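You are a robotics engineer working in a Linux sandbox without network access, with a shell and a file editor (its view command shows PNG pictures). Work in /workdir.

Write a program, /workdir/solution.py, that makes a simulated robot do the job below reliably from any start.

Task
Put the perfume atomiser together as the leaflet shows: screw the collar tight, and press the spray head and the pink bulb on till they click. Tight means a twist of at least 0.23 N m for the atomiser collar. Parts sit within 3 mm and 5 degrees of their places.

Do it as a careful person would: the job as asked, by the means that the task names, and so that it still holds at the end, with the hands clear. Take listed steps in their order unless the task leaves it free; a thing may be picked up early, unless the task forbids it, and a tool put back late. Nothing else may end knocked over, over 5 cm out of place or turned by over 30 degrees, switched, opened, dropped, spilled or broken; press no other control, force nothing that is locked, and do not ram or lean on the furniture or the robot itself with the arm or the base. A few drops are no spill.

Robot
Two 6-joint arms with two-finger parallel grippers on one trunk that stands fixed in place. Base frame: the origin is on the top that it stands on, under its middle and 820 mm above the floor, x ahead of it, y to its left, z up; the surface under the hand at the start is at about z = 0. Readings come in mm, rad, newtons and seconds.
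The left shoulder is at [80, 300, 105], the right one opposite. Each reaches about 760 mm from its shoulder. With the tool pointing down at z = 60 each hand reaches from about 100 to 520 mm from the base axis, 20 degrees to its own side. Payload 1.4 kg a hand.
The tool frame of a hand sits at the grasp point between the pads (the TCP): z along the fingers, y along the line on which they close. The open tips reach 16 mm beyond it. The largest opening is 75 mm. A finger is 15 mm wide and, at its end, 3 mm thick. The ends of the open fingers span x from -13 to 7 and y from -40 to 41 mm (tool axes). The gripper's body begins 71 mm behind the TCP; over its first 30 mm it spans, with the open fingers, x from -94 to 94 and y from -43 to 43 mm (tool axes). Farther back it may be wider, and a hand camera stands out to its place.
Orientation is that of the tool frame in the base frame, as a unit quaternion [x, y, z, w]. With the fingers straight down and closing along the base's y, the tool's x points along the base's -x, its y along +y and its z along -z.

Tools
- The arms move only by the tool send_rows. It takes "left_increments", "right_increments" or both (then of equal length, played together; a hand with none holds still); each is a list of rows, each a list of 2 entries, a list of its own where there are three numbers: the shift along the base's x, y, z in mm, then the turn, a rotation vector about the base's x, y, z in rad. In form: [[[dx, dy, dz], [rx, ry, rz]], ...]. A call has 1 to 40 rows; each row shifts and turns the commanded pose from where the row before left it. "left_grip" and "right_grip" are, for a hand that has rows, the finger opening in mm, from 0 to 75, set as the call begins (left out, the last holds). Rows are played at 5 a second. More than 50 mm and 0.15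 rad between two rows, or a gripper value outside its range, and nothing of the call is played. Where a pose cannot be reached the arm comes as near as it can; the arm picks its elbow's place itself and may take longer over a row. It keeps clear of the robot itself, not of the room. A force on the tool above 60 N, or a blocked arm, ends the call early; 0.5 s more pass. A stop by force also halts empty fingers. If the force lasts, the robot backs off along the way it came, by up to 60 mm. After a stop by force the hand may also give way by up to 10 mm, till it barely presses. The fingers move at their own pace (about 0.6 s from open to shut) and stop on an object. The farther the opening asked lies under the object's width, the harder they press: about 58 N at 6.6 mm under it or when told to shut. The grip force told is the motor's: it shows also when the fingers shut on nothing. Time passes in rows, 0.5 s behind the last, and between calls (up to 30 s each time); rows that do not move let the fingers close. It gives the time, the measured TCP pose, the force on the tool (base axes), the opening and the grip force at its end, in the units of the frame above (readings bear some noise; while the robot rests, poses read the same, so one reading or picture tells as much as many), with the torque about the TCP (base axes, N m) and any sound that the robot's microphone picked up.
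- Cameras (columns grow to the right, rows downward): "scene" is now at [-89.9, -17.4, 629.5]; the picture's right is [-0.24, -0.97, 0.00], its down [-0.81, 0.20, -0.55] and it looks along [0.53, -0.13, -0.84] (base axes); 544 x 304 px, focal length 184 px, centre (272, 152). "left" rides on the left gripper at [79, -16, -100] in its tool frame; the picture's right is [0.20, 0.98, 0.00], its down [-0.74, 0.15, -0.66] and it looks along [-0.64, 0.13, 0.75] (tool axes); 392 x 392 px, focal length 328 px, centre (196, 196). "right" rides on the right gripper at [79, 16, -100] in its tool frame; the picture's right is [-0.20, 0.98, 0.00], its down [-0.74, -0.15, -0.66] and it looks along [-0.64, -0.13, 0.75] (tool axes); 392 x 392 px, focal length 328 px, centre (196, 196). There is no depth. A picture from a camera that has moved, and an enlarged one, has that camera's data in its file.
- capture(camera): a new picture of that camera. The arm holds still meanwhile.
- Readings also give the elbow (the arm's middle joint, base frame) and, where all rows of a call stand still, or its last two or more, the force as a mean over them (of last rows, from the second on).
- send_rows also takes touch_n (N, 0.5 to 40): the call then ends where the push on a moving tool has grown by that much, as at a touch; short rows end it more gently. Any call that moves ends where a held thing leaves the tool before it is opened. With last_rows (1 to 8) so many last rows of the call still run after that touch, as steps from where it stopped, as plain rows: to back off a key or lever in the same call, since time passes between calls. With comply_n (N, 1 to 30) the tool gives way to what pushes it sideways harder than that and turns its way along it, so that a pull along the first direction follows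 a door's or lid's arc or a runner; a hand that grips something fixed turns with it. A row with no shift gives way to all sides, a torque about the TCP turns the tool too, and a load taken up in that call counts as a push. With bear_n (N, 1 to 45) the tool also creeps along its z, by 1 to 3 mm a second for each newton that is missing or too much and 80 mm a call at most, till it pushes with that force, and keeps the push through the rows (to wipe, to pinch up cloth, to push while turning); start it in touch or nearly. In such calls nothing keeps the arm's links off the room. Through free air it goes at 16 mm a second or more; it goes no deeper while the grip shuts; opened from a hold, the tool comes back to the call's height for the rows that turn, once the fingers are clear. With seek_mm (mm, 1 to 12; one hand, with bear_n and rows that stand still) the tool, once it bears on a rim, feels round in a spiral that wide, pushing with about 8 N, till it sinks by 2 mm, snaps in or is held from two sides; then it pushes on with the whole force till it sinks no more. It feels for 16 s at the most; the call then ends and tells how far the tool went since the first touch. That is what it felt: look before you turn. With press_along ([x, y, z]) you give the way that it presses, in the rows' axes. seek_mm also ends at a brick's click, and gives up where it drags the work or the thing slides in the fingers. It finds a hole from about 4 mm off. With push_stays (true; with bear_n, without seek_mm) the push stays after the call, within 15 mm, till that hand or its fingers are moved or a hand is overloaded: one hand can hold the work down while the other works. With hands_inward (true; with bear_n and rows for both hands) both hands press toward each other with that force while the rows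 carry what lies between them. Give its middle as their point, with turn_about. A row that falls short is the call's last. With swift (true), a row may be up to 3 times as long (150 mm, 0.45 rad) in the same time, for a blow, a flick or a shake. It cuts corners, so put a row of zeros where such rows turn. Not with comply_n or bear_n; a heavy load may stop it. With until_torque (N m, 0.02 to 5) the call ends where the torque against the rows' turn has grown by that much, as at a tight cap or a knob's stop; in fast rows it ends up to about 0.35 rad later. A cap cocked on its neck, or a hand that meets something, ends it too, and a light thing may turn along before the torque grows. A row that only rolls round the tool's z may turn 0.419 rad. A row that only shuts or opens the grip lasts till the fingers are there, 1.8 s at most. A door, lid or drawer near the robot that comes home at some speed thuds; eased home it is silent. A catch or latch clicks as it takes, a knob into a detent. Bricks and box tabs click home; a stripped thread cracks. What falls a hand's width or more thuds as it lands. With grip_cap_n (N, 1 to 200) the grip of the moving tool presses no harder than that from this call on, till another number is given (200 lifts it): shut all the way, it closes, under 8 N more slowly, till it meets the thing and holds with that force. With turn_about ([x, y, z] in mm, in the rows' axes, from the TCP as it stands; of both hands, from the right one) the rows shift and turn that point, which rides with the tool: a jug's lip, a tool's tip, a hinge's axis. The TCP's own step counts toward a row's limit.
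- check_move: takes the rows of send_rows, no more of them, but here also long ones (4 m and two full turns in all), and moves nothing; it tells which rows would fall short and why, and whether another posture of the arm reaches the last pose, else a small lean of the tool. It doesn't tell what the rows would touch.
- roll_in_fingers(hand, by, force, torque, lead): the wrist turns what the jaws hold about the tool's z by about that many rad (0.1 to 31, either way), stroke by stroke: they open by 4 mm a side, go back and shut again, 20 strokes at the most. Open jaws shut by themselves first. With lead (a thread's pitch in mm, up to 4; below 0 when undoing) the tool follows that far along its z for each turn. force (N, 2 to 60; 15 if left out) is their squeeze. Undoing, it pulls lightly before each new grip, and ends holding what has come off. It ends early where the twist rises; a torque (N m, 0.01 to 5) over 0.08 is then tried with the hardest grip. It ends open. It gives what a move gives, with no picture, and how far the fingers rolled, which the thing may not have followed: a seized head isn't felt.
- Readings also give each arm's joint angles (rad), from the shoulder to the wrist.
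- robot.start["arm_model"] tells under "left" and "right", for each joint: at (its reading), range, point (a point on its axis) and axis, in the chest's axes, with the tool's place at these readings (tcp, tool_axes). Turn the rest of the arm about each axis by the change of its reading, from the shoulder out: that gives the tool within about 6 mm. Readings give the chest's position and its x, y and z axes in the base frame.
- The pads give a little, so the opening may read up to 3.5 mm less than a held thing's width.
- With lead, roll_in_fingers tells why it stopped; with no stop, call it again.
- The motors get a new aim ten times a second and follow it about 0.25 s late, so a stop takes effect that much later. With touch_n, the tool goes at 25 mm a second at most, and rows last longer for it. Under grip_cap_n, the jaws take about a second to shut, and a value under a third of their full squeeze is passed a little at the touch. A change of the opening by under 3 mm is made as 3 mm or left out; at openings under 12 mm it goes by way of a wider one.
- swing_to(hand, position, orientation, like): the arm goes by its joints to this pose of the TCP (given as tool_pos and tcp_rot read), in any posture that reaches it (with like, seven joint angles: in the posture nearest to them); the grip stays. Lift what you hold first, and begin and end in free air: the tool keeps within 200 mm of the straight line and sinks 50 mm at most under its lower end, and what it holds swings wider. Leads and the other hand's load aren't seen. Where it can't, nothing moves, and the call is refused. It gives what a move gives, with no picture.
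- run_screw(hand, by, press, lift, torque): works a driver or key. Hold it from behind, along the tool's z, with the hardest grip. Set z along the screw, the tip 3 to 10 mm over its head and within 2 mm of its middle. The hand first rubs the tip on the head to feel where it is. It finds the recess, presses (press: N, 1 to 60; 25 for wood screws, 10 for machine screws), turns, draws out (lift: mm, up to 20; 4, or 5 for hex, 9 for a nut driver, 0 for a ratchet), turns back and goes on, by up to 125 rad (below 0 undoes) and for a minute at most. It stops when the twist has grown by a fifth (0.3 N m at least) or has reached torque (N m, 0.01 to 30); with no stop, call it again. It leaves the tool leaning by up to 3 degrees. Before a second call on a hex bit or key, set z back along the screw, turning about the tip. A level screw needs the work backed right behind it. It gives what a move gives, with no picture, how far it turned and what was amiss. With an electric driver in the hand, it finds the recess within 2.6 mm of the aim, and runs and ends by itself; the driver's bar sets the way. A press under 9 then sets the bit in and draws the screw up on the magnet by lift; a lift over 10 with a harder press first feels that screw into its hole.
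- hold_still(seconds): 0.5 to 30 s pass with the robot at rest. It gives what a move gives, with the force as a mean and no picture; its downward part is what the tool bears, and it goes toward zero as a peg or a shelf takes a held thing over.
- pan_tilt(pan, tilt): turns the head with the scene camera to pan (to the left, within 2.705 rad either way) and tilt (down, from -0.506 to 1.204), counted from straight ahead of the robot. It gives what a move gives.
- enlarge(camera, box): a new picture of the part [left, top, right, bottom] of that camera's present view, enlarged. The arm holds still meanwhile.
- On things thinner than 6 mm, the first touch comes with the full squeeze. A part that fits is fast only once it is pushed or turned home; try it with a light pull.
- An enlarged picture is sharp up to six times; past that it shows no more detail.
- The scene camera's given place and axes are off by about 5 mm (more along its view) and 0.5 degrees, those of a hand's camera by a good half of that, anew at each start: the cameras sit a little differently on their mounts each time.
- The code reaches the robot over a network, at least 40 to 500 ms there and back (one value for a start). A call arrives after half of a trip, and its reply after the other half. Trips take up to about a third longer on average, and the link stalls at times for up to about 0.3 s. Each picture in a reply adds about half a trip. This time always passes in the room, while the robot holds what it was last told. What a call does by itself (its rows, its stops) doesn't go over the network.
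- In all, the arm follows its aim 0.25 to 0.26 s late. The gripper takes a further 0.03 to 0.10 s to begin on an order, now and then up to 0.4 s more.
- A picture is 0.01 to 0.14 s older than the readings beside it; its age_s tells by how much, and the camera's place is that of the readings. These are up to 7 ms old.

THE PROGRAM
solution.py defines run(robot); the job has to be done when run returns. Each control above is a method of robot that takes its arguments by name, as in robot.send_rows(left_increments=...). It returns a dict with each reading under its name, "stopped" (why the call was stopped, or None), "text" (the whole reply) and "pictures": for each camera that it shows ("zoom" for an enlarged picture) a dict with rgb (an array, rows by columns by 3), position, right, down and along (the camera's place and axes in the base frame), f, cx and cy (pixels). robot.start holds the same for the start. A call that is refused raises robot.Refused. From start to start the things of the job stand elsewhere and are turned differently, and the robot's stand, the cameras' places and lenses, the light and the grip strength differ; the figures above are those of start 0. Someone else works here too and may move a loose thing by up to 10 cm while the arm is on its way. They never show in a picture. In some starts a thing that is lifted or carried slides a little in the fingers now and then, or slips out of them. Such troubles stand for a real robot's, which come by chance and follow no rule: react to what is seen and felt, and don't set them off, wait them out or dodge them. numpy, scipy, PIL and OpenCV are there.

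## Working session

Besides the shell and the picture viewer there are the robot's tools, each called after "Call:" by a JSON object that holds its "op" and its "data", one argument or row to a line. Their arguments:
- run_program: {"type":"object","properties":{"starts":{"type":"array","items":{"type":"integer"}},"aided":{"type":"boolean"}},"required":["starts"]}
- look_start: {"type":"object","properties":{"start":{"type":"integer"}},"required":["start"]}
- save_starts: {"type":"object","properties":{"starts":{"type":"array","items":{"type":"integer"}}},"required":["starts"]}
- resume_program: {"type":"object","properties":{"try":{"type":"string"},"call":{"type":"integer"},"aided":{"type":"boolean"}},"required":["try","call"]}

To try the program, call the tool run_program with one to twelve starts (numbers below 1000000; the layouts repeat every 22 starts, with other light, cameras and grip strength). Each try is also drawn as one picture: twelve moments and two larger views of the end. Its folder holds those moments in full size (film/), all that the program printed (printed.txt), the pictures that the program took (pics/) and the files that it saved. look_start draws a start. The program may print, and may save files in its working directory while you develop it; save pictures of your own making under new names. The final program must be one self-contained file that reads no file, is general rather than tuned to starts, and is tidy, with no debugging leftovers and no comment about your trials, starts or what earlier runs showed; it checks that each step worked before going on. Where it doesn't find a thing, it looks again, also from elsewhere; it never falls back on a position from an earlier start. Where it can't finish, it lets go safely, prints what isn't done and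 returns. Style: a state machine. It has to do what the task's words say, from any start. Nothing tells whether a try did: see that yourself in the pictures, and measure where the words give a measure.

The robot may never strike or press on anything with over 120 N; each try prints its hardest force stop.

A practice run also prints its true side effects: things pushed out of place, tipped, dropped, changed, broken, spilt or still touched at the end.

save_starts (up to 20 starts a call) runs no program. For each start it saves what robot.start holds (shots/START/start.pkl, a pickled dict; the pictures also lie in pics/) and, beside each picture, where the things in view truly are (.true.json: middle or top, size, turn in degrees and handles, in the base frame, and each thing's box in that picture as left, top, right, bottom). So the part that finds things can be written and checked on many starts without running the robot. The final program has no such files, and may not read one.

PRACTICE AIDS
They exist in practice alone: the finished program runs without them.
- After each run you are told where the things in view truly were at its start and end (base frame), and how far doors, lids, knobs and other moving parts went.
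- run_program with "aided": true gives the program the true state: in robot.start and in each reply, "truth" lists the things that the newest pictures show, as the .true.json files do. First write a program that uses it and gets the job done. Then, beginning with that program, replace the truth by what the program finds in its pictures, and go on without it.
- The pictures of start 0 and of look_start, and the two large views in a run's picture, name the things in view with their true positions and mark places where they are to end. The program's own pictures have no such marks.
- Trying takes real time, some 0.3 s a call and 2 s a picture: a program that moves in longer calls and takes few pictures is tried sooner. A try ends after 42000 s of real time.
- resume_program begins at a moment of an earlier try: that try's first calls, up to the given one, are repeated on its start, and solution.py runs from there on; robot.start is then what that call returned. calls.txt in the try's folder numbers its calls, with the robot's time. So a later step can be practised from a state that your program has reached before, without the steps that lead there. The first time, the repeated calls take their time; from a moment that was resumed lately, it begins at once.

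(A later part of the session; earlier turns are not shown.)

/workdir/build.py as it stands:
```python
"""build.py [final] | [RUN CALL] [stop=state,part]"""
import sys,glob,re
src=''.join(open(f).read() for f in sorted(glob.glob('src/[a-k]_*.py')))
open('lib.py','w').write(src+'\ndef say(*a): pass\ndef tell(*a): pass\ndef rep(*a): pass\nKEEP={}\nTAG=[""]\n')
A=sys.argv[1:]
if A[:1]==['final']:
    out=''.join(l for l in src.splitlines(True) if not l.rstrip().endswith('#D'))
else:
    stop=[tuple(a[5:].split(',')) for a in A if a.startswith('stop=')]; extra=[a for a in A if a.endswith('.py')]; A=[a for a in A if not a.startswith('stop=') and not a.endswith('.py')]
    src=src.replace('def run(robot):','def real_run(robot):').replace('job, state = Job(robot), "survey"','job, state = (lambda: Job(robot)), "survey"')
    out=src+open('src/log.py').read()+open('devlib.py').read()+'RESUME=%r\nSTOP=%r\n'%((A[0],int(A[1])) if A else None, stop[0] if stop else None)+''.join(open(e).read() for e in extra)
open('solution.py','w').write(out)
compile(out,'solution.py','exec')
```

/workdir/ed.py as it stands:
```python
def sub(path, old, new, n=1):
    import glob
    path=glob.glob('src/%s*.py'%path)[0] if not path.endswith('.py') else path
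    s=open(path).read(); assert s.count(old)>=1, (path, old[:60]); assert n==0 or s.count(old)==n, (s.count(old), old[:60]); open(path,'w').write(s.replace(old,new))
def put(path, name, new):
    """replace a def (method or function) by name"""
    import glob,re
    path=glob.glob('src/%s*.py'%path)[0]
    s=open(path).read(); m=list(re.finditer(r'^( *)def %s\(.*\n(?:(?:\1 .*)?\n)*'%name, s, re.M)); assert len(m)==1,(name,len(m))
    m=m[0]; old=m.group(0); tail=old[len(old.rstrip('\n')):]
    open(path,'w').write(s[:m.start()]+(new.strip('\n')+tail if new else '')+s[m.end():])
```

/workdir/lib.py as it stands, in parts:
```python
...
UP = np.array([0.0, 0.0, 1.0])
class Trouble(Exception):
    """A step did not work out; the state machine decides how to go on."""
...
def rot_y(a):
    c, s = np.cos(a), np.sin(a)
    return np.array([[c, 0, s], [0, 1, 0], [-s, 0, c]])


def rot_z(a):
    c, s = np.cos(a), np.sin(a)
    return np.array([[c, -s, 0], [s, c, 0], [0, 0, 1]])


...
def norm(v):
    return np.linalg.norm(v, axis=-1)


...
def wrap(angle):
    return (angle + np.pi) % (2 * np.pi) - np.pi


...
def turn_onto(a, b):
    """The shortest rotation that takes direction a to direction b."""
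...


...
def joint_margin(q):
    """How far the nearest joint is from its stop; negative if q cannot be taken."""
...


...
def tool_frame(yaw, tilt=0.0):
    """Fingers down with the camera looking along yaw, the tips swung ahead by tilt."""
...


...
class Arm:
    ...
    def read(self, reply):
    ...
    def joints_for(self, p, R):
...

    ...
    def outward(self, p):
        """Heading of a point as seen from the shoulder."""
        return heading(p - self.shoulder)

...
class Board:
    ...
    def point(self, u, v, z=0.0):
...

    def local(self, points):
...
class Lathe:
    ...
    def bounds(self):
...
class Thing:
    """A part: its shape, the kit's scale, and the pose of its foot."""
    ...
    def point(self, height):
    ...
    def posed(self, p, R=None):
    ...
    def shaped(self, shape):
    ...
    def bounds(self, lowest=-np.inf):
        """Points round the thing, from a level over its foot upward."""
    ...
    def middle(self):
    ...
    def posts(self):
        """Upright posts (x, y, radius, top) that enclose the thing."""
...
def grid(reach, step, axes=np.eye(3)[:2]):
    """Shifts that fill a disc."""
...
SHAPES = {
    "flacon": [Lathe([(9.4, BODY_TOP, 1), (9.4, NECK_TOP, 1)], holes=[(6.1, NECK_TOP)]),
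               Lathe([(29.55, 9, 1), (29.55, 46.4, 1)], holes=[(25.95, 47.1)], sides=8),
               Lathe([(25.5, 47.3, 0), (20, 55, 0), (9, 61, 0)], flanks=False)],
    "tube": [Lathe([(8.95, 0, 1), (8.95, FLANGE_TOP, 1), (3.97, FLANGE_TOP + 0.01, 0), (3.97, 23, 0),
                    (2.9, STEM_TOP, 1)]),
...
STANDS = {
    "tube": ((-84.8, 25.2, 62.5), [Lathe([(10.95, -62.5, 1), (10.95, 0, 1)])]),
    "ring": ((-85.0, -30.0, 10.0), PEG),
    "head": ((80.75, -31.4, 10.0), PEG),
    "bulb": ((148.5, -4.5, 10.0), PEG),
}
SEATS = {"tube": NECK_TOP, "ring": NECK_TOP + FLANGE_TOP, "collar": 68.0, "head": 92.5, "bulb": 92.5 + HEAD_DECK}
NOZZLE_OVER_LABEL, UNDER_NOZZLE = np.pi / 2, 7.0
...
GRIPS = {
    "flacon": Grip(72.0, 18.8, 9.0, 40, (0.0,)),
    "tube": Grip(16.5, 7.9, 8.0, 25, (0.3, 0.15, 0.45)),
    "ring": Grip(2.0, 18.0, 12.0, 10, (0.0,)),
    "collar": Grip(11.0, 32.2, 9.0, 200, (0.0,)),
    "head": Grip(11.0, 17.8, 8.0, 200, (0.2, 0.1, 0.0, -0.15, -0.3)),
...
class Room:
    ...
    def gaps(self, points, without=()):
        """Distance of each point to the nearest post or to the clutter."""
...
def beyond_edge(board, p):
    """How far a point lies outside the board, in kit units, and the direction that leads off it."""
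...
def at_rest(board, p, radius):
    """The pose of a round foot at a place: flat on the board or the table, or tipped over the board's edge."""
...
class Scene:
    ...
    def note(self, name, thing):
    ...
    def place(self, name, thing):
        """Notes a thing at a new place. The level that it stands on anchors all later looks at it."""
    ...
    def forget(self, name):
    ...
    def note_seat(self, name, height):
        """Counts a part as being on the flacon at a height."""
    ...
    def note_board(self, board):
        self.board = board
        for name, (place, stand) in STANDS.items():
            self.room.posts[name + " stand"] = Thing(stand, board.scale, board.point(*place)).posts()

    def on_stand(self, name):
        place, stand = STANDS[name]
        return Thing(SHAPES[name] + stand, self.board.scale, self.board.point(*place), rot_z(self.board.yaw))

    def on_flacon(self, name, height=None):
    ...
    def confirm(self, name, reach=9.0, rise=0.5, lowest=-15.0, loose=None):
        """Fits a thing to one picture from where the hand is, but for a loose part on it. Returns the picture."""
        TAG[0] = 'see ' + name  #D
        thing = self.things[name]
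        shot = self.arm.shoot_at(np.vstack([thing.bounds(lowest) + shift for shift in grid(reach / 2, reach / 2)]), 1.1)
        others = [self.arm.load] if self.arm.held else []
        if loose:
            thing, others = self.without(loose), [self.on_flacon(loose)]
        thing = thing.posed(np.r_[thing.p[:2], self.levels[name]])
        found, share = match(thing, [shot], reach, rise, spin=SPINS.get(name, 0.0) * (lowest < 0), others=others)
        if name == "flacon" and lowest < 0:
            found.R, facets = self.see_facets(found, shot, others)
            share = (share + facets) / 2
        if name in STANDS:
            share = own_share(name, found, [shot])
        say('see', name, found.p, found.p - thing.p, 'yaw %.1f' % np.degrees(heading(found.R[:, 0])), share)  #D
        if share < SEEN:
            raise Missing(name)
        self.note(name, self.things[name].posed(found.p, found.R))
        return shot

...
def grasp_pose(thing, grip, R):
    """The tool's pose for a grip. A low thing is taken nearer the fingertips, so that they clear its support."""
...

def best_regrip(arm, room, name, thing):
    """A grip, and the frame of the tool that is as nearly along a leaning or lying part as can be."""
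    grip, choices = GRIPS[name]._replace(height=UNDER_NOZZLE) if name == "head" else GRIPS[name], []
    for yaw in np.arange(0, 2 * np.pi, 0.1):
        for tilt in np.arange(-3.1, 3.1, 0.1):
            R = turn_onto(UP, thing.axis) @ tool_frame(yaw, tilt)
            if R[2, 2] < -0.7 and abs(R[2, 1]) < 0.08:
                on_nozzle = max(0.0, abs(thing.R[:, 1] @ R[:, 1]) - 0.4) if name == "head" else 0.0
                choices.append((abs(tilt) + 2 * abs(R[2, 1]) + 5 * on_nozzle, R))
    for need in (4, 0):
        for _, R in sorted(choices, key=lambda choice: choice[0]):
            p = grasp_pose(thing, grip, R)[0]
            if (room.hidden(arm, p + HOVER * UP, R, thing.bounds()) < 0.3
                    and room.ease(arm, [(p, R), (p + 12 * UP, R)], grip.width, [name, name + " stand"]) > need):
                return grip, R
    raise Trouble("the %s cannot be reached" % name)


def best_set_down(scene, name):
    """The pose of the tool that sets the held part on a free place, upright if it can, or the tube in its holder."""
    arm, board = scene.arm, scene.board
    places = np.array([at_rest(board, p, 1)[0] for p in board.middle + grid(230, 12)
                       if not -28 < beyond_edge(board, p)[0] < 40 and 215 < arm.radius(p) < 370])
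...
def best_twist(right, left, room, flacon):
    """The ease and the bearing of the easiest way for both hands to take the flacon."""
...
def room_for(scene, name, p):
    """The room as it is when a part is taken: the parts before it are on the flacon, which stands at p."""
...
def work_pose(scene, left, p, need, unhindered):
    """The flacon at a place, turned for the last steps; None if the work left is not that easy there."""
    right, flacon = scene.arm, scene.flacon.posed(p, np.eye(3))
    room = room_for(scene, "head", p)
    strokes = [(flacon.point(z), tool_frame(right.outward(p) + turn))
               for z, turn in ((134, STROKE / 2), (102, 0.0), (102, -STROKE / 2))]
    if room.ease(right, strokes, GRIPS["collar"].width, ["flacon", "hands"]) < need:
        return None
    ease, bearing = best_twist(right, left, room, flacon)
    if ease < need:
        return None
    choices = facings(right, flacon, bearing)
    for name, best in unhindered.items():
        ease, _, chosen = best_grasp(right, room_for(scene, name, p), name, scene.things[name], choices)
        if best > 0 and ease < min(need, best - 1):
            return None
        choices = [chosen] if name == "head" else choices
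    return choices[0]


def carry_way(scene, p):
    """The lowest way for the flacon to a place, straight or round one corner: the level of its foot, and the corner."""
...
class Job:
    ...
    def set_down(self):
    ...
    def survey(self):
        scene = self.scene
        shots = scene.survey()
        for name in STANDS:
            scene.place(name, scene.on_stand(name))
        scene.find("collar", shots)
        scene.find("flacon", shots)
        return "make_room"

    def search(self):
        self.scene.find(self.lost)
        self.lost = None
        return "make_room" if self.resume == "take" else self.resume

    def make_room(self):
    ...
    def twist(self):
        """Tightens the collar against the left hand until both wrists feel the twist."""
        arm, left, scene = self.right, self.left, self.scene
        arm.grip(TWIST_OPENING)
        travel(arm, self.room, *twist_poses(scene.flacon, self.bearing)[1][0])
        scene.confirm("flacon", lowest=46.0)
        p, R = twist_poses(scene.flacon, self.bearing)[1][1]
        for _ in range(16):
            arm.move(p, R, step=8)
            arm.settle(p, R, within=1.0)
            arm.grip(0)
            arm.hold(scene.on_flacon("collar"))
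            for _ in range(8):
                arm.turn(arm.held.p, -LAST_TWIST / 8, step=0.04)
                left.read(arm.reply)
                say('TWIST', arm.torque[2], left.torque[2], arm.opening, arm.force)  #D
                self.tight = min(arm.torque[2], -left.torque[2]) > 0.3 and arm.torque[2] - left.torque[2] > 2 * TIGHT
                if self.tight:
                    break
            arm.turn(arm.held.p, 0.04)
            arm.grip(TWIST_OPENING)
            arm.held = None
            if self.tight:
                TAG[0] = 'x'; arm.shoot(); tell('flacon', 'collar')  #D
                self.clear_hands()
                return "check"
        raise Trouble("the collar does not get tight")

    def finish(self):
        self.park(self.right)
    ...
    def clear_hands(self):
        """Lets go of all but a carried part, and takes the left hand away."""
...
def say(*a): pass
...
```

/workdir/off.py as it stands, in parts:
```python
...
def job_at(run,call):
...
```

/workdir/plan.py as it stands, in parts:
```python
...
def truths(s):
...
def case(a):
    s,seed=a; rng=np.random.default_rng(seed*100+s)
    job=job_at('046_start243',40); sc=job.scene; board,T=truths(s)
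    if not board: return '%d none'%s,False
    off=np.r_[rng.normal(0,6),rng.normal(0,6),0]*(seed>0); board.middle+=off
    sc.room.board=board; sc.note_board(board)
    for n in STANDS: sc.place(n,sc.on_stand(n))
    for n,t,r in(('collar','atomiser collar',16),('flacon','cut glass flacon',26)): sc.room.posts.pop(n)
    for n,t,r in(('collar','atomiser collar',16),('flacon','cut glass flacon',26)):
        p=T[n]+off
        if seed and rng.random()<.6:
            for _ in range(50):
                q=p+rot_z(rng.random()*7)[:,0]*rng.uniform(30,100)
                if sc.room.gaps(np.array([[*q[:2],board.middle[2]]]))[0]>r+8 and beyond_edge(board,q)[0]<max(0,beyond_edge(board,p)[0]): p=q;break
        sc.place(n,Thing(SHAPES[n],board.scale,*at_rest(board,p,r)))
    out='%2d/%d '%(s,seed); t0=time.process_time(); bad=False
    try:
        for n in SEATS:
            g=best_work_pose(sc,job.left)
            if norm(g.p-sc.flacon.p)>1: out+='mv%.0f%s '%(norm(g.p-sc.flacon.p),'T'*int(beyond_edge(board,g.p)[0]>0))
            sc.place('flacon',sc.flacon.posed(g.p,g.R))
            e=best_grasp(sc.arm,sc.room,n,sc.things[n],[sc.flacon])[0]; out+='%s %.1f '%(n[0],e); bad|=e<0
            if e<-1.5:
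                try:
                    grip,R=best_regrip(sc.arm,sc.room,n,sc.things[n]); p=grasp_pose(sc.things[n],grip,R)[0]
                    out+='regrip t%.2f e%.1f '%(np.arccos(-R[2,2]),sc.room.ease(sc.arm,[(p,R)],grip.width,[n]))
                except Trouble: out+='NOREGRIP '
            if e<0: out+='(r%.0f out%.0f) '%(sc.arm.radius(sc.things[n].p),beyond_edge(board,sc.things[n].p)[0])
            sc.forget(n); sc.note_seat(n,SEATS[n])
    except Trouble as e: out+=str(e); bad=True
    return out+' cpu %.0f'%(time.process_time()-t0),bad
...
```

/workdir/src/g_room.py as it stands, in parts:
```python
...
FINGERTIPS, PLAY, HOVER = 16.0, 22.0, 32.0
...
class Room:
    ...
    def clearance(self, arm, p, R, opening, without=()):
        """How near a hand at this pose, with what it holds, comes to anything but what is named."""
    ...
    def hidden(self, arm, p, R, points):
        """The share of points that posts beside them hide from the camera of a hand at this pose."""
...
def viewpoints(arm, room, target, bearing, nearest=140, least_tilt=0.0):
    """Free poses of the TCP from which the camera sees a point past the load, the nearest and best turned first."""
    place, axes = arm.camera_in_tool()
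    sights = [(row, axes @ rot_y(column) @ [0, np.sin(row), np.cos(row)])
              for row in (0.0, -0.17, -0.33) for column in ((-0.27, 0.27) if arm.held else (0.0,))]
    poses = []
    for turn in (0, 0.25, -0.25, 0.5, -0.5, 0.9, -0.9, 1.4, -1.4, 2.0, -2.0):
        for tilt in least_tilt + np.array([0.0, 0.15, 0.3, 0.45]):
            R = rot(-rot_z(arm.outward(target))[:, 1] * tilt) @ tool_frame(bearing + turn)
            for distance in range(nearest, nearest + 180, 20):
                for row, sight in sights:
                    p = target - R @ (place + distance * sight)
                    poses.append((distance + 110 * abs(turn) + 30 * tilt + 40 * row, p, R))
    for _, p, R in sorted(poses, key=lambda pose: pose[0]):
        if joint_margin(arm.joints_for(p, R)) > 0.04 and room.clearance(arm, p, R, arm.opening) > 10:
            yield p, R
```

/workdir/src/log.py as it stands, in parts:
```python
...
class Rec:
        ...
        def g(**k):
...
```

```bash
cd /workdir && cat > e9.py <<'EOF'
from ed import *
sub('g_','''    sights = [(row, axes @ rot_y(column) @ [0, np.sin(row), np.cos(row)])
              for row in (0.0, -0.17, -0.33) for column in ((-0.27, 0.27) if arm.held else (0.0,))]
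''','''    rows, columns = ((-0.26, -0.33), (-0.28, 0.28)) if arm.held else ((0.0, -0.17, -0.33), (0.0,))
    sights = [(row, axes @ rot_y(column) @ [0, np.sin(row), np.cos(row)]) for row in rows for column in columns]
''')
put('k_1','best_regrip','''
def best_regrip(arm, room, name, thing):
    """A grip for a part that leans, lies or is hemmed in, and the frame of the tool: free, and nearly along it."""
    grip, choices = GRIPS[name]._replace(height=UNDER_NOZZLE) if name == "head" else GRIPS[name], []
    for yaw in np.arange(0, 2 * np.pi, 0.1):
        for tilt in np.arange(-3.1, 3.1, 0.1):
            R = turn_onto(UP, thing.axis) @ tool_frame(yaw, tilt)
            if R[2, 2] < -0.7 and abs(R[2, 1]) < 0.08:
                on_nozzle = max(0.0, abs(thing.R[:, 1] @ R[:, 1]) - 0.4) if name == "head" else 0.0
                choices.append((12 * (abs(tilt) + 2 * abs(R[2, 1]) + 5 * on_nozzle), R))
    best = (-np.inf, None)
    for cost, R in sorted(choices, key=lambda choice: choice[0]):
        if 12 - cost < best[0]:
            break
        p = grasp_pose(thing, grip, R)[0]
        ease = room.ease(arm, [(p, R), (p + 12 * UP, R)], grip.width, [name, name + " stand"])
        if ease > 0 and ease - cost > best[0] and room.hidden(arm, p + HOVER * UP, R, thing.bounds()) < 0.3:
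            best = ease - cost, R
    if best[1] is None:
        raise Trouble("the %s cannot be reached" % name)
    return grip, best[1]
''')
sub('k_2','''            self.clear_hands()
            if self.carrying:
                self.set_down()
''','''            self.clear_hands()
            if self.carrying:
                self.room.posts.pop("unknown", None)
                self.set_down()
''')
EOF
python3 e9.py; python3 build.py; (time python3 plan.py "[0,1,2]") 2>&1 | tail -22
```

```text
 5/0 mv14 t 12.0 r 12.0 c -46.7 regrip t0.02 e12.0 (r435 out5) h 9.5 b 12.0  cpu 4
 7/0 t 12.0 r 12.0 c -7.5 regrip t0.10 e1.8 (r475 out-23) h 12.0 b 12.0  cpu 2
11/0 t 12.0 r 12.0 c -9.9 regrip t0.10 e3.3 (r416 out-18) h 12.0 b 12.0  cpu 2
15/0 t 12.0 r 12.0 c -4.9 regrip t0.10 e2.9 (r433 out-16) h 11.5 b 12.0  cpu 2
16/0 t 12.0 r 12.0 c -12.3 regrip t0.60 e12.0 (r268 out-14) h 11.7 b 12.0  cpu 3
 7/1 t 12.0 r 2.9 c -4.4 regrip t0.50 e4.1 (r492 out-17) h 12.0 b 12.0  cpu 2
13/1 t 12.0 r 11.6 c -11.5 regrip t0.50 e9.6 (r363 out-20) h 12.0 b 12.0  cpu 2
16/1 t 12.0 r 12.0 c -12.3 regrip t0.60 e12.0 (r264 out-14) h 11.9 b 12.0  cpu 3
17/1 mv56 t 12.0 r 8.0 c 11.6 h -2.5 regrip t0.40 e-4.2 (r154 out-64) b 12.0  cpu 11
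 5/2 t 12.0 r 12.0 c -124.2 regrip t0.02 e12.0 (r442 out5) h 9.5 b 12.0  cpu 4
 7/2 mv31 t 12.0 r 12.0 c -6.4 regrip t0.10 e1.8 (r470 out-23) h 6.7 b 12.0  cpu 7
12/2 there is no place to work on the flacon cpu 1
15/2 t 12.0 r 12.0 c -5.0 regrip t0.10 e2.9 (r433 out-16) h 11.4 b 12.0  cpu 2
17/2 mv14 t 12.0 r 7.2 c 12.0 h -6.8 regrip t0.40 e-4.2 (r150 out-64) b 12.0  cpu 11
14 66

real	2m23.965s
user	4m21.512s
sys	0m2.256s
```

```bash
cd /workdir && cat > t.py <<'EOF'
from plan import *
for s in (7,11,15):
    job=job_at('046_start243',40); sc=job.scene; board,T=truths(s); arm=sc.arm; room=sc.room
    room.board=board; sc.note_board(board)
    for n in STANDS: sc.place(n,sc.on_stand(n))
    for n,r in(('collar',16),('flacon',26)): sc.place(n,Thing(SHAPES[n],board.scale,*at_rest(board,T[n],r)))
    for n in('tube','ring'): sc.forget(n); sc.note_seat(n,SEATS[n])
    th=sc.things['collar']; g=GRIPS['collar']
    print(s,'collar uv',board.local(th.p)*board.scale,'holder',np.array(STANDS['tube'][0])*board.scale,'outward',np.degrees(arm.outward(th.p)-board.yaw))
    rows=[]
    for tilt in np.arange(-0.7,0.71,0.1):
        best=None
        for yaw in np.arange(0,6.28,0.1):
            R=tool_frame(yaw,tilt); p=grasp_pose(th,g,R)[0]
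            e=room.ease(arm,[(p,R),(p+12*UP,R)],g.width,['collar'])
            if best is None or e>best[0]: best=(e,yaw,p,R)
        e,yaw,p,R=best
        cl=min(room.clearance(arm,p,R,o,list(room.posts)) for o in(54,29))
        r2=copy.copy(room); r2.CLUTTER=((1e3,1e3,1e3,0),)
        po=min(r2.clearance(arm,p,R,o,['collar']) for o in(54,29))
        print('  tilt %.1f yaw %4.0f ease %5.1f clutter %5.1f posts %5.1f joint %.2f hidden %.2f'%(tilt,np.degrees(wrap(yaw-board.yaw)),e,cl,po,joint_margin(arm.joints_for(p,R)),room.hidden(arm,p+HOVER*UP,R,th.bounds())))
EOF
python3 t.py
```

```text
7 collar uv [-54.8   73.18   0.  ] holder [-86.16  25.6   63.5 ] outward 126.5274912498437
  tilt -0.7 yaw -102 ease  -5.4 clutter   5.6 posts -16.3 joint -0.01 hidden 0.00
  tilt -0.6 yaw -102 ease  -4.9 clutter  13.3 posts -17.2 joint -0.01 hidden 0.00
  tilt -0.5 yaw -102 ease  -5.3 clutter  16.0 posts -16.6 joint -0.01 hidden 0.00
  tilt -0.4 yaw -119 ease  -4.2 clutter  15.1 posts  -0.6 joint 0.33 hidden 0.00
  tilt -0.3 yaw -125 ease   2.1 clutter  13.3 posts   2.0 joint 0.40 hidden 0.00
  tilt -0.2 yaw -125 ease   1.8 clutter  11.2 posts   1.7 joint 0.35 hidden 0.00
  tilt -0.1 yaw -125 ease   1.8 clutter   4.3 posts   1.7 joint 0.30 hidden 0.00
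  tilt -0.0 yaw    7 ease  -4.0 clutter  -8.2 posts  16.8 joint 0.00 hidden 0.00
  tilt 0.1 yaw -148 ease  -8.0 clutter  -2.4 posts  -1.9 joint 0.19 hidden 0.00
  tilt 0.2 yaw -148 ease  -9.7 clutter  -4.1 posts   3.0 joint 0.20 hidden 0.00
  tilt 0.3 yaw   18 ease  -7.5 clutter  -5.3 posts   4.2 joint 0.02 hidden 0.00
  tilt 0.4 yaw   86 ease   2.5 clutter   2.8 posts   2.5 joint 0.65 hidden 0.00
  tilt 0.5 yaw   70 ease   5.0 clutter   5.1 posts   5.4 joint 0.61 hidden 0.62
  tilt 0.6 yaw   58 ease   6.8 clutter   6.9 posts   9.1 joint 0.51 hidden 0.62
  tilt 0.7 yaw   58 ease   4.4 clutter  10.6 posts   4.4 joint 0.55 hidden 0.62
11 collar uv [-56.23  76.25   0.  ] holder [-83.87  24.92  61.81] outward 128.036182905216
  tilt -0.7 yaw   47 ease  -7.6 clutter -67.4 posts   5.3 joint 0.01 hidden 0.00
  tilt -0.6 yaw -107 ease  -6.7 clutter  13.0 posts  -7.3 joint 0.20 hidden 0.00
  tilt -0.5 yaw -159 ease  -6.7 clutter  -2.2 posts -16.7 joint 0.02 hidden 0.00
  tilt -0.4 yaw -107 ease  -4.1 clutter  17.0 posts  -7.3 joint 0.16 hidden 0.00
  tilt -0.3 yaw -119 ease   3.5 clutter  12.5 posts   3.4 joint 0.35 hidden 0.00
  tilt -0.2 yaw -119 ease   3.2 clutter  10.4 posts   3.1 joint 0.32 hidden 0.00
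  tilt -0.1 yaw -119 ease   3.3 clutter   3.5 posts   3.2 joint 0.28 hidden 0.00
  tilt -0.0 yaw    7 ease  -4.9 clutter -10.2 posts  14.9 joint -0.01 hidden 0.00
  tilt 0.1 yaw -107 ease  -5.7 clutter -14.1 posts   0.3 joint -0.01 hidden 0.00
  tilt 0.2 yaw -107 ease -11.0 clutter -24.5 posts   4.4 joint -0.06 hidden 0.00
  tilt 0.3 yaw -113 ease  -4.7 clutter -36.0 posts  12.3 joint -0.00 hidden 0.00
  tilt 0.4 yaw   92 ease  -4.7 clutter   0.8 posts   3.5 joint 0.80 hidden 0.00
  tilt 0.5 yaw   76 ease   5.0 clutter   5.0 posts   6.0 joint 0.78 hidden 0.62
  tilt 0.6 yaw   64 ease   6.7 clutter   6.7 posts   9.4 joint 0.71 hidden 0.88
  tilt 0.7 yaw   64 ease   5.8 clutter  10.6 posts   5.8 joint 0.76 hidden 0.88
15 collar uv [-118.19   77.28    0.  ] holder [-82.76  24.6   61.  ] outward 129.8319673473033
  tilt -0.7 yaw -133 ease   5.1 clutter   5.1 posts   5.1 joint 0.32 hidden 0.00
  tilt -0.6 yaw -133 ease   5.6 clutter   5.7 posts   9.5 joint 0.34 hidden 0.00
  tilt -0.5 yaw -133 ease   5.8 clutter   5.9 posts   7.4 joint 0.36 hidden 0.00
  tilt -0.4 yaw -133 ease   4.8 clutter   6.2 posts   4.9 joint 0.36 hidden 0.00
  tilt -0.3 yaw -139 ease   4.1 clutter   4.2 posts   5.8 joint 0.30 hidden 0.00
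  tilt -0.2 yaw -133 ease   3.1 clutter   4.5 posts   3.2 joint 0.36 hidden 0.00
  tilt -0.1 yaw -133 ease   2.9 clutter   3.0 posts   3.8 joint 0.35 hidden 0.00
  tilt -0.0 yaw -127 ease  -4.9 clutter   0.6 posts   2.2 joint 0.35 hidden 0.00
  tilt 0.1 yaw   10 ease  -7.6 clutter  -7.7 posts   0.1 joint -0.03 hidden 0.00
  tilt 0.2 yaw -179 ease -11.3 clutter  -5.8 posts   6.0 joint 0.45 hidden 0.00
  tilt 0.3 yaw   16 ease  -6.5 clutter  -8.0 posts   4.5 joint -0.02 hidden 0.00
  tilt 0.4 yaw -116 ease  -4.5 clutter -43.1 posts   5.0 joint 0.02 hidden 0.00
  tilt 0.5 yaw  101 ease   5.3 clutter   5.8 posts   5.3 joint 0.93 hidden 0.00
  tilt 0.6 yaw  112 ease   6.5 clutter   7.4 posts   6.4 joint 1.11 hidden 0.00
  tilt 0.7 yaw  118 ease   6.3 clutter   8.4 posts   6.3 joint 0.97 hidden 0.38
```

```bash
cd /workdir && cat > t.py <<'EOF'
import plan
from plan import *
import lib
def bw(scene,left):
    flacon, board, arm = scene.flacon, scene.board, scene.arm
    print('flacon uv',board.local(flacon.p),'r',arm.radius(flacon.p),'collar',board.local(scene.things['collar'].p),'shoulder',board.local(arm.shoulder),board.middle)
    n=0
    for p in [at_rest(board, p, 26)[0] for p in flacon.p + grid(380, 28)]:
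        out, radius = beyond_edge(board, p)[0], arm.radius(p)
        if (out < -32 or out > 45) and 258 < radius < 360 and scene.room.gaps(p[None], ["flacon"]) > 47:
            fl=flacon.posed(p,np.eye(3)); room=room_for(scene,'head',p)
            print(board.local(p)[:2].round(),'d%.0f r%.0f lift %.0f twist %.1f'%(norm(p-flacon.p),radius,carry_way(scene, p)[0] - board.middle[2],best_twist(arm,left,room,fl)[0]))
    raise Trouble('x')
plan.best_work_pose=bw
print(case((12,2)))
EOF
python3 t.py
```

```text
flacon uv [71.19 21.19  0.  ] r 204.71691015708691 collar [10.16  7.97  0.  ] shoulder [ 165.71 -151.26   97.19] [ 253.1  -168.62    3.83]
[-166. -146.] d302 r345 lift 29 twist -15.2
[-144.   -2.] d226 r358 lift 101 twist 4.4
('12/2 x cpu 0', True)
```

```bash
cd /workdir && nproc && python3 - <<'EOF'
from ed import *
sub('k_1',"for yaw in np.arange(0, 2 * np.pi, 0.1):","for yaw in np.arange(0, 2 * np.pi, 0.05):")
s=open('plan.py').read()
s=s.replace("off=np.r_[rng.normal(0,6),rng.normal(0,6),0]*(seed>0)","off=np.r_[rng.normal(0,1),rng.normal(0,1),0]*(seed>0)")
s=s.replace("""    for n,t,r in(('collar','atomiser collar',16),('flacon','cut glass flacon',26)):
        p=T[n]+off
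        if seed and rng.random()<.6:""","""    for k,(n,t,r) in enumerate((('collar','atomiser collar',16),('flacon','cut glass flacon',26))[::1 if seed%2 else -1]):
        p=T[n]+off
        if seed and k:""")
s=s.replace("rng.uniform(30,100)","rng.uniform(50,100)").replace(" and beyond_edge(board,q)[0]<max(0,beyond_edge(board,p)[0]): p=q;break"," and not -r<beyond_edge(board,q)[0]<r+4: p=q;break")
s=s.replace("out='%2d/%d '%(s,seed);","out='%2d/%d f%s c%s '%(s,seed,board.local(sc.flacon.p)[:2].round(),board.local(sc.things['collar'].p)[:2].round());")
s=s.replace("bad|=e<0","bad|=e<-1.5 and n!='collar'").replace("out+='NOREGRIP '","out+='NOREGRIP '; bad=True")
open('plan.py','w').write(s)
EOF
python3 build.py; python3 mv.py 04[2-7] 2>&1 | grep ";" | cut -c1-150; (time timeout 560 python3 plan.py "range(1,9)") 2>&1 | tail -22
```

```text
2
tart123 [11] 3-4(t-1-755) f [-63. -11.   0.]; 3-4(t-1-755) c [-63. -11.   0.];
tart127 [45] 47-48(t124-125) f [  0. -15.  -3.]; 128-129(t254-261) c [16. 51. 23.];
tart222 [47] 49-50(t130-132) f [-29. -30.  -4.]; 118-119(t-1-251) c [ 55. 173.  99.];
tart223 [48] 50-51(t132-134) f [ 35. -68.   0.]; 119-120(t-1-251) c [ 94. 171.  93.];
tart224 [50] 110-111(t237-246) c [  28. -234.  105.];
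tart226 [47] 49-50(t132-133) f [14.  0.  0.];
tart227 [49] 128-129(t320-328) c [ -29. -139.   16.];
tart228 [49] 51-52(t139-142) f [-41. -43.  -5.]; 123-124(t268-276) c [ 7. 32. 14.];
tart234 [47] 49-50(t137-141) f [-111.  -26.   -3.];
tart235 [49] 103-104(t-1-233) c [ -38. -105.   98.];
tart241 [46] 48-49(t129-132) f [-84.  43.  -2.]; 113-114(t-1-231) c [ 33. -57.  91.];
tart225 [71] 24-25(t-1-65) f [ 22. -47.   0.]; 73-74(t233-236) f [-42.  55.  -1.];
tart226 [47] 49-50(t132-133) f [13.  0.  0.]; 109-110(t230-235) c [-52. -30.   0.];
tart242 [47] 49-50(t134-135) f [ 12. -28.  -3.]; 122-123(t-1-277) c [  1. 143.  98.];
tart251 [49] 51-52(t136-139) f [-84. -26.  -2.];
tart254 [46] 96-97(t-1-202) c [ 65. -38. 100.];
tart255 [49] 51-52(t141-145) f [-91. -13.  -2.]; 123-124(t-1-266) c [-57.  90.  95.];
tart258 [48] 108-109(t232-240) c [-56. -10.   8.]; 128-129(t-1-287) c [ 48. 161.  96.];
tart260 [49] 51-52(t138-140) f [-13. -13.  -5.]; 53-54(t142-143) c [-30.   7.   0.];
tart261 [47] 49-50(t131-133) f [-42. -27.  -7.];
tart265 [47] 50-51(t132-137) f [  12. -149.    4.]; 114-115(t-1-243) c [-93.  44.  99.];
tart267 [47] 50-51(t134-137) f [ 37. -57.   1.];
tart269 [51] 116-117(t276-282) c [-90. -28.   9.];
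tart271 [52] 112-113(t-1-237) c [-119.  -77.   93.];
tart272 [52] 55-56(t145-147) f [-38. -41.   0.];
tart274 [50] 51-52(t145-147) f [-59. -11. -10.]; 53-54(t148-153) f [ -28. -141.    7.];
tart275 [47] 37-49(t113--1) c [-42.  75.   0.];
tart276 [52] 104-105(t-1-235) c [ 62. -39.  99.];
tart280 [47] 98-99(t226-230) c [-61. -54.   0.]; 125-126(t-1-298) c [ 53. 223.  94.];
tart284 [50] 53-54(t148-150) f [ 12. -24.  -1.];
tart285 [47] 50-51(t145-148) f [-83.  43.  -2.]; 118-119(t-1-267) c [ 24. -50.  90.];
11/3 f[-37.  27.] c[-57.  77.] t 12.0 r 12.0 c -15.7 NOREGRIP (r417 out-18) h 12.0 b 12.0  cpu 3
 4/6 f[ 16. -56.] c[-89.  73.] t 12.0 r 12.0 c -5.5 NOREGRIP (r453 out-22) h 7.2 b 12.0  cpu 5
17/6 f[-171.    0.] c[ 53. -69.] mv14 t 12.0 r 7.2 c -6.9 NOREGRIP (r120 out-26) h -0.2 (r155 out-64) b 12.0  cpu 11
11/7 f[-32.  27.] c[-57.  77.] t 12.0 r 12.0 c -14.1 NOREGRIP (r415 out-18) h 12.0 b 12.0  cpu 3
15/8 f[-18.  27.] c[-63.  66.] t 12.0 r 12.0 c -13.6 NOREGRIP (r390 out-29) h 11.5 b 12.0  cpu 3
5 176

real	6m34.472s
user	12m38.959s
sys	0m0.753s
```

```bash
cd /workdir && cat > t.py <<'EOF'
from plan import *
for s,uv in ((4,(-89,73)),(17,(53,-69))):
    job=job_at('046_start243',40); sc=job.scene; board,T=truths(s); arm=sc.arm; room=sc.room
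    room.board=board; sc.note_board(board); T['collar']=board.point(*uv)
    for n in STANDS: sc.place(n,sc.on_stand(n))
    for n,r in(('collar',16),('flacon',26)): sc.place(n,Thing(SHAPES[n],board.scale,*at_rest(board,T[n],r)))
    for n in('tube','ring'): sc.forget(n); sc.note_seat(n,SEATS[n])
    th=sc.things['collar']; g=GRIPS['collar']
    print(s,'collar uv',board.local(th.p)*board.scale,'holder',np.array(STANDS['tube'][0])*board.scale,'outward',np.degrees(arm.outward(th.p)-board.yaw))
    rows=[]
    for tilt in np.arange(-0.7,0.81,0.1):
        best=None
        for yaw in np.arange(0,6.28,0.05):
            R=tool_frame(yaw,tilt); p=grasp_pose(th,g,R)[0]
            if joint_margin(arm.joints_for(p,R))<0.03: continue
            e=room.ease(arm,[(p,R),(p+12*UP,R)],g.width,['collar'])
            if best is None or e>best[0]: best=(e,yaw,p,R)
        if not best: continue
        e,yaw,p,R=best
        cl=min(room.clearance(arm,p,R,o,list(room.posts)) for o in(54,29))
        r2=copy.copy(room); r2.CLUTTER=((1e3,1e3,1e3,0),)
        po=min(r2.clearance(arm,p,R,o,['collar','robot']) for o in(54,29))
        print('  tilt %.1f yaw %4.0f ease %5.1f clutter %5.1f posts %5.1f joint %.2f hidden %.2f'%(tilt,np.degrees(wrap(yaw-board.yaw)),e,cl,po,joint_margin(arm.joints_for(p,R)),room.hidden(arm,p+HOVER*UP,R,th.bounds())))
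EOF
python3 t.py
```

```text
4 collar uv [-95.23  78.11   0.  ] holder [-90.74  26.96  66.88] outward 116.92350530927767
  tilt -0.7 yaw -153 ease -10.5 clutter   0.4 posts  -4.9 joint 0.06 hidden 0.00
  tilt -0.6 yaw -156 ease  -4.5 clutter   0.1 posts  -4.8 joint 0.04 hidden 0.00
  tilt -0.5 yaw -156 ease -12.1 clutter  -0.9 posts  -6.5 joint 0.09 hidden 0.00
  tilt -0.4 yaw -158 ease -12.7 clutter  -2.1 posts  -7.2 joint 0.08 hidden 0.00
  tilt -0.3 yaw -164 ease  -4.5 clutter  -3.7 posts  -6.4 joint 0.04 hidden 0.00
  tilt -0.2 yaw -170 ease  -5.1 clutter  -5.2 posts  -6.0 joint 0.04 hidden 0.00
  tilt -0.1 yaw   54 ease  -4.7 clutter -44.4 posts  21.9 joint 0.05 hidden 0.00
  tilt -0.0 yaw  147 ease  -4.8 clutter -30.0 posts  10.9 joint 0.05 hidden 0.00
  tilt 0.1 yaw -173 ease -12.9 clutter  -6.4 posts  -7.3 joint 0.24 hidden 0.00
  tilt 0.2 yaw -158 ease -11.8 clutter  -6.2 posts  -5.8 joint 0.24 hidden 0.00
  tilt 0.3 yaw -130 ease  -4.7 clutter -25.7 posts  -6.8 joint 0.04 hidden 0.00
  tilt 0.4 yaw   90 ease   2.3 clutter   2.3 posts  11.0 joint 0.74 hidden 0.50
  tilt 0.5 yaw   93 ease   8.5 clutter  10.0 posts   8.4 joint 0.91 hidden 0.62
  tilt 0.6 yaw   96 ease   6.3 clutter  15.7 posts   6.2 joint 1.08 hidden 0.62
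  tilt 0.7 yaw   93 ease   1.6 clutter  20.5 posts   1.6 joint 1.13 hidden 0.62
  tilt 0.8 yaw   28 ease  -5.0 clutter  -1.6 posts  -8.3 joint 0.04 hidden 0.00
17 collar uv [ 49.77 -64.79   0.  ] holder [-79.63  23.66  58.69] outward 96.11893407951959
  tilt -0.7 yaw  169 ease  -6.2 clutter   4.7 posts  -0.7 joint 0.32 hidden 0.00
  tilt -0.6 yaw   75 ease  -5.8 clutter  11.0 posts -11.0 joint 0.24 hidden 0.00
  tilt -0.5 yaw  -97 ease  -5.7 clutter  15.1 posts  11.2 joint 0.03 hidden 0.00
  tilt -0.4 yaw   72 ease -10.1 clutter  17.8 posts  -8.7 joint 0.34 hidden 0.00
  tilt -0.3 yaw   29 ease  -7.1 clutter  20.3 posts -10.4 joint 0.42 hidden 0.00
  tilt -0.2 yaw   38 ease  -4.2 clutter  22.6 posts  -2.7 joint 0.43 hidden 0.00
  tilt -0.1 yaw   43 ease  -5.6 clutter  24.8 posts  -0.4 joint 0.46 hidden 0.00
  tilt -0.0 yaw   49 ease  -7.7 clutter  25.3 posts   6.9 joint 0.48 hidden 0.00
  tilt 0.1 yaw   58 ease -17.9 clutter  25.1 posts   5.8 joint 0.44 hidden 0.38
  tilt 0.2 yaw  -14 ease -32.0 clutter  24.8 posts  -3.5 joint 0.15 hidden 0.00
  tilt 0.3 yaw   -2 ease -26.1 clutter  24.7 posts   0.7 joint 0.20 hidden 0.00
  tilt 0.4 yaw -174 ease -24.6 clutter  24.4 posts   0.8 joint 0.30 hidden 0.00
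  tilt 0.5 yaw    6 ease -24.4 clutter  23.3 posts   7.6 joint 0.03 hidden 0.00
  tilt 0.6 yaw  180 ease -25.3 clutter  21.4 posts  -8.0 joint 0.07 hidden 0.00
  tilt 0.7 yaw  171 ease -28.6 clutter  20.6 posts  -9.3 joint 0.04 hidden 0.00
  tilt 0.8 yaw  157 ease -38.9 clutter  13.1 posts  -8.2 joint 0.07 hidden 0.00
```

```bash
cd /workdir && cat > e9.py <<'EOF'
from ed import *
sub('k_1','''        if ease > 0 and ease - cost > best[0] and room.hidden(arm, p + HOVER * UP, R, thing.bounds()) < 0.3:
            best = ease - cost, R
''','''        if ease > 0:
            cost += 20 * room.hidden(arm, p + HOVER * UP, R, thing.bounds())
            best = max(best, (ease - cost, R), key=lambda entry: entry[0])
''')
sub('k_1','''        if best > 0 and ease < min(need, best - 1):
            return None
''','''        if ease < min(need, best - 1) if best > 0 else need > 0 and norm(p - scene.things[name].p) < 100:
            return None
''')
sub('k_1','''        if ease < min(need, best - 1) if best > 0 else need > 0 and norm(p - scene.things[name].p) < 100:
            return None
''','''        hinders = best > 0 and ease < min(need, best - 1)
        hems_in = best <= 0 < need and norm(p - scene.things[name].p) < 100
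        if hinders or hems_in:
            return None
''')
sub('j_','''        for name, (place, stand) in STANDS.items():
            self.room.posts[name + " stand"] = Thing(stand, board.scale, board.point(*place)).posts()

    def on_stand(self, name):
        place, stand = STANDS[name]
        return Thing(SHAPES[name] + stand, self.board.scale, self.board.point(*place), rot_z(self.board.yaw))
''','''        for name in STANDS:
            self.room.posts[name + " stand"] = self.stand(name).posts()

    def stand(self, name):
        place, shape = STANDS[name]
        return Thing(shape, self.board.scale, self.board.point(*place), rot_z(self.board.yaw))

    def on_stand(self, name):
        stand = self.stand(name)
        return stand.shaped(SHAPES[name] + stand.shape)
''')
sub('j_','''        others = [self.arm.load] if self.arm.held else []
        if loose:
''','''        others = [self.arm.load] if self.arm.held else [self.stand("tube")] * (name == "collar")
        if loose:
''')
EOF
python3 e9.py; python3 build.py; cat away.py turnhead.py drop.py | head -70; (time timeout 500 python3 plan.py "[0,3,6,7,8]") 2>&1 | tail -22
```

```text
_ds = dev_start
def dev_start(make, state):
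    return _ds(make, state)[0], "put_away"
def dev(robot):
    job,state=dev_start(None,None); arm,scene=job.right,job.scene
    R=tool_frame(heading(scene.flacon.R[:,0])+np.pi)
    head=scene.on_flacon('head')
    job.hover(head,GRIPS['head'],R)
    job.grasp(head,GRIPS['head'],R)
    for k in range(4):
        arm.turn(arm.held.p,0.1,step=0.04); rep(arm,'turn'); arm.shoot(); tell('head','flacon','tube','collar')
    arm.bear(0,20)
    for k in range(3):
        arm.turn(arm.held.p,0.1,step=0.04,push=20); rep(arm,'turn'); arm.shoot(); tell('head','flacon','tube','collar')
    arm.bear(20,0)
    job.release(40); arm.shoot(); tell('head','flacon','tube','collar')
_travel = travel
DROP = [True]
def travel(arm, room, p, R):
    if DROP[0] and arm.held:
        DROP[0] = False
        mid = arm.pose[0] + (p - arm.pose[0]) * 0.35
        _travel(arm, room, *arm.pose_at(arm.joints_near(np.r_[mid[:2], p[2] - 10], R)))
        arm.grip(arm.opening + 6); arm.follow([arm.aim] * 3)
        raise Trouble("slip")
    return _travel(arm, room, p, R)
17/6 f[-171.    0.] c[ 53. -69.] mv14 t 12.0 r 7.2 c -6.9 NOREGRIP (r120 out-26) h -0.2 (r155 out-64) b 12.0  cpu 11
1 110

real	4m13.864s
user	7m48.422s
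sys	0m2.907s
```

```bash
cd /workdir && cat > lose.py <<'EOF'
_state = dev_state
LOST = set()
def dev_state(job, state):
    if state == 'enter' and job.part not in LOST:
        LOST.add(job.part); f = job.scene.flacon
        job.scene.note('flacon', f.posed(f.p + rot_z(job.right.outward(f.p) + (1.7 if len(LOST) % 2 else -1.7))[:, 0] * 25))
        say('FAKE MOVE')
    _state(job, state)
EOF
python3 build.py lose.py
```

```text
(no output)
```

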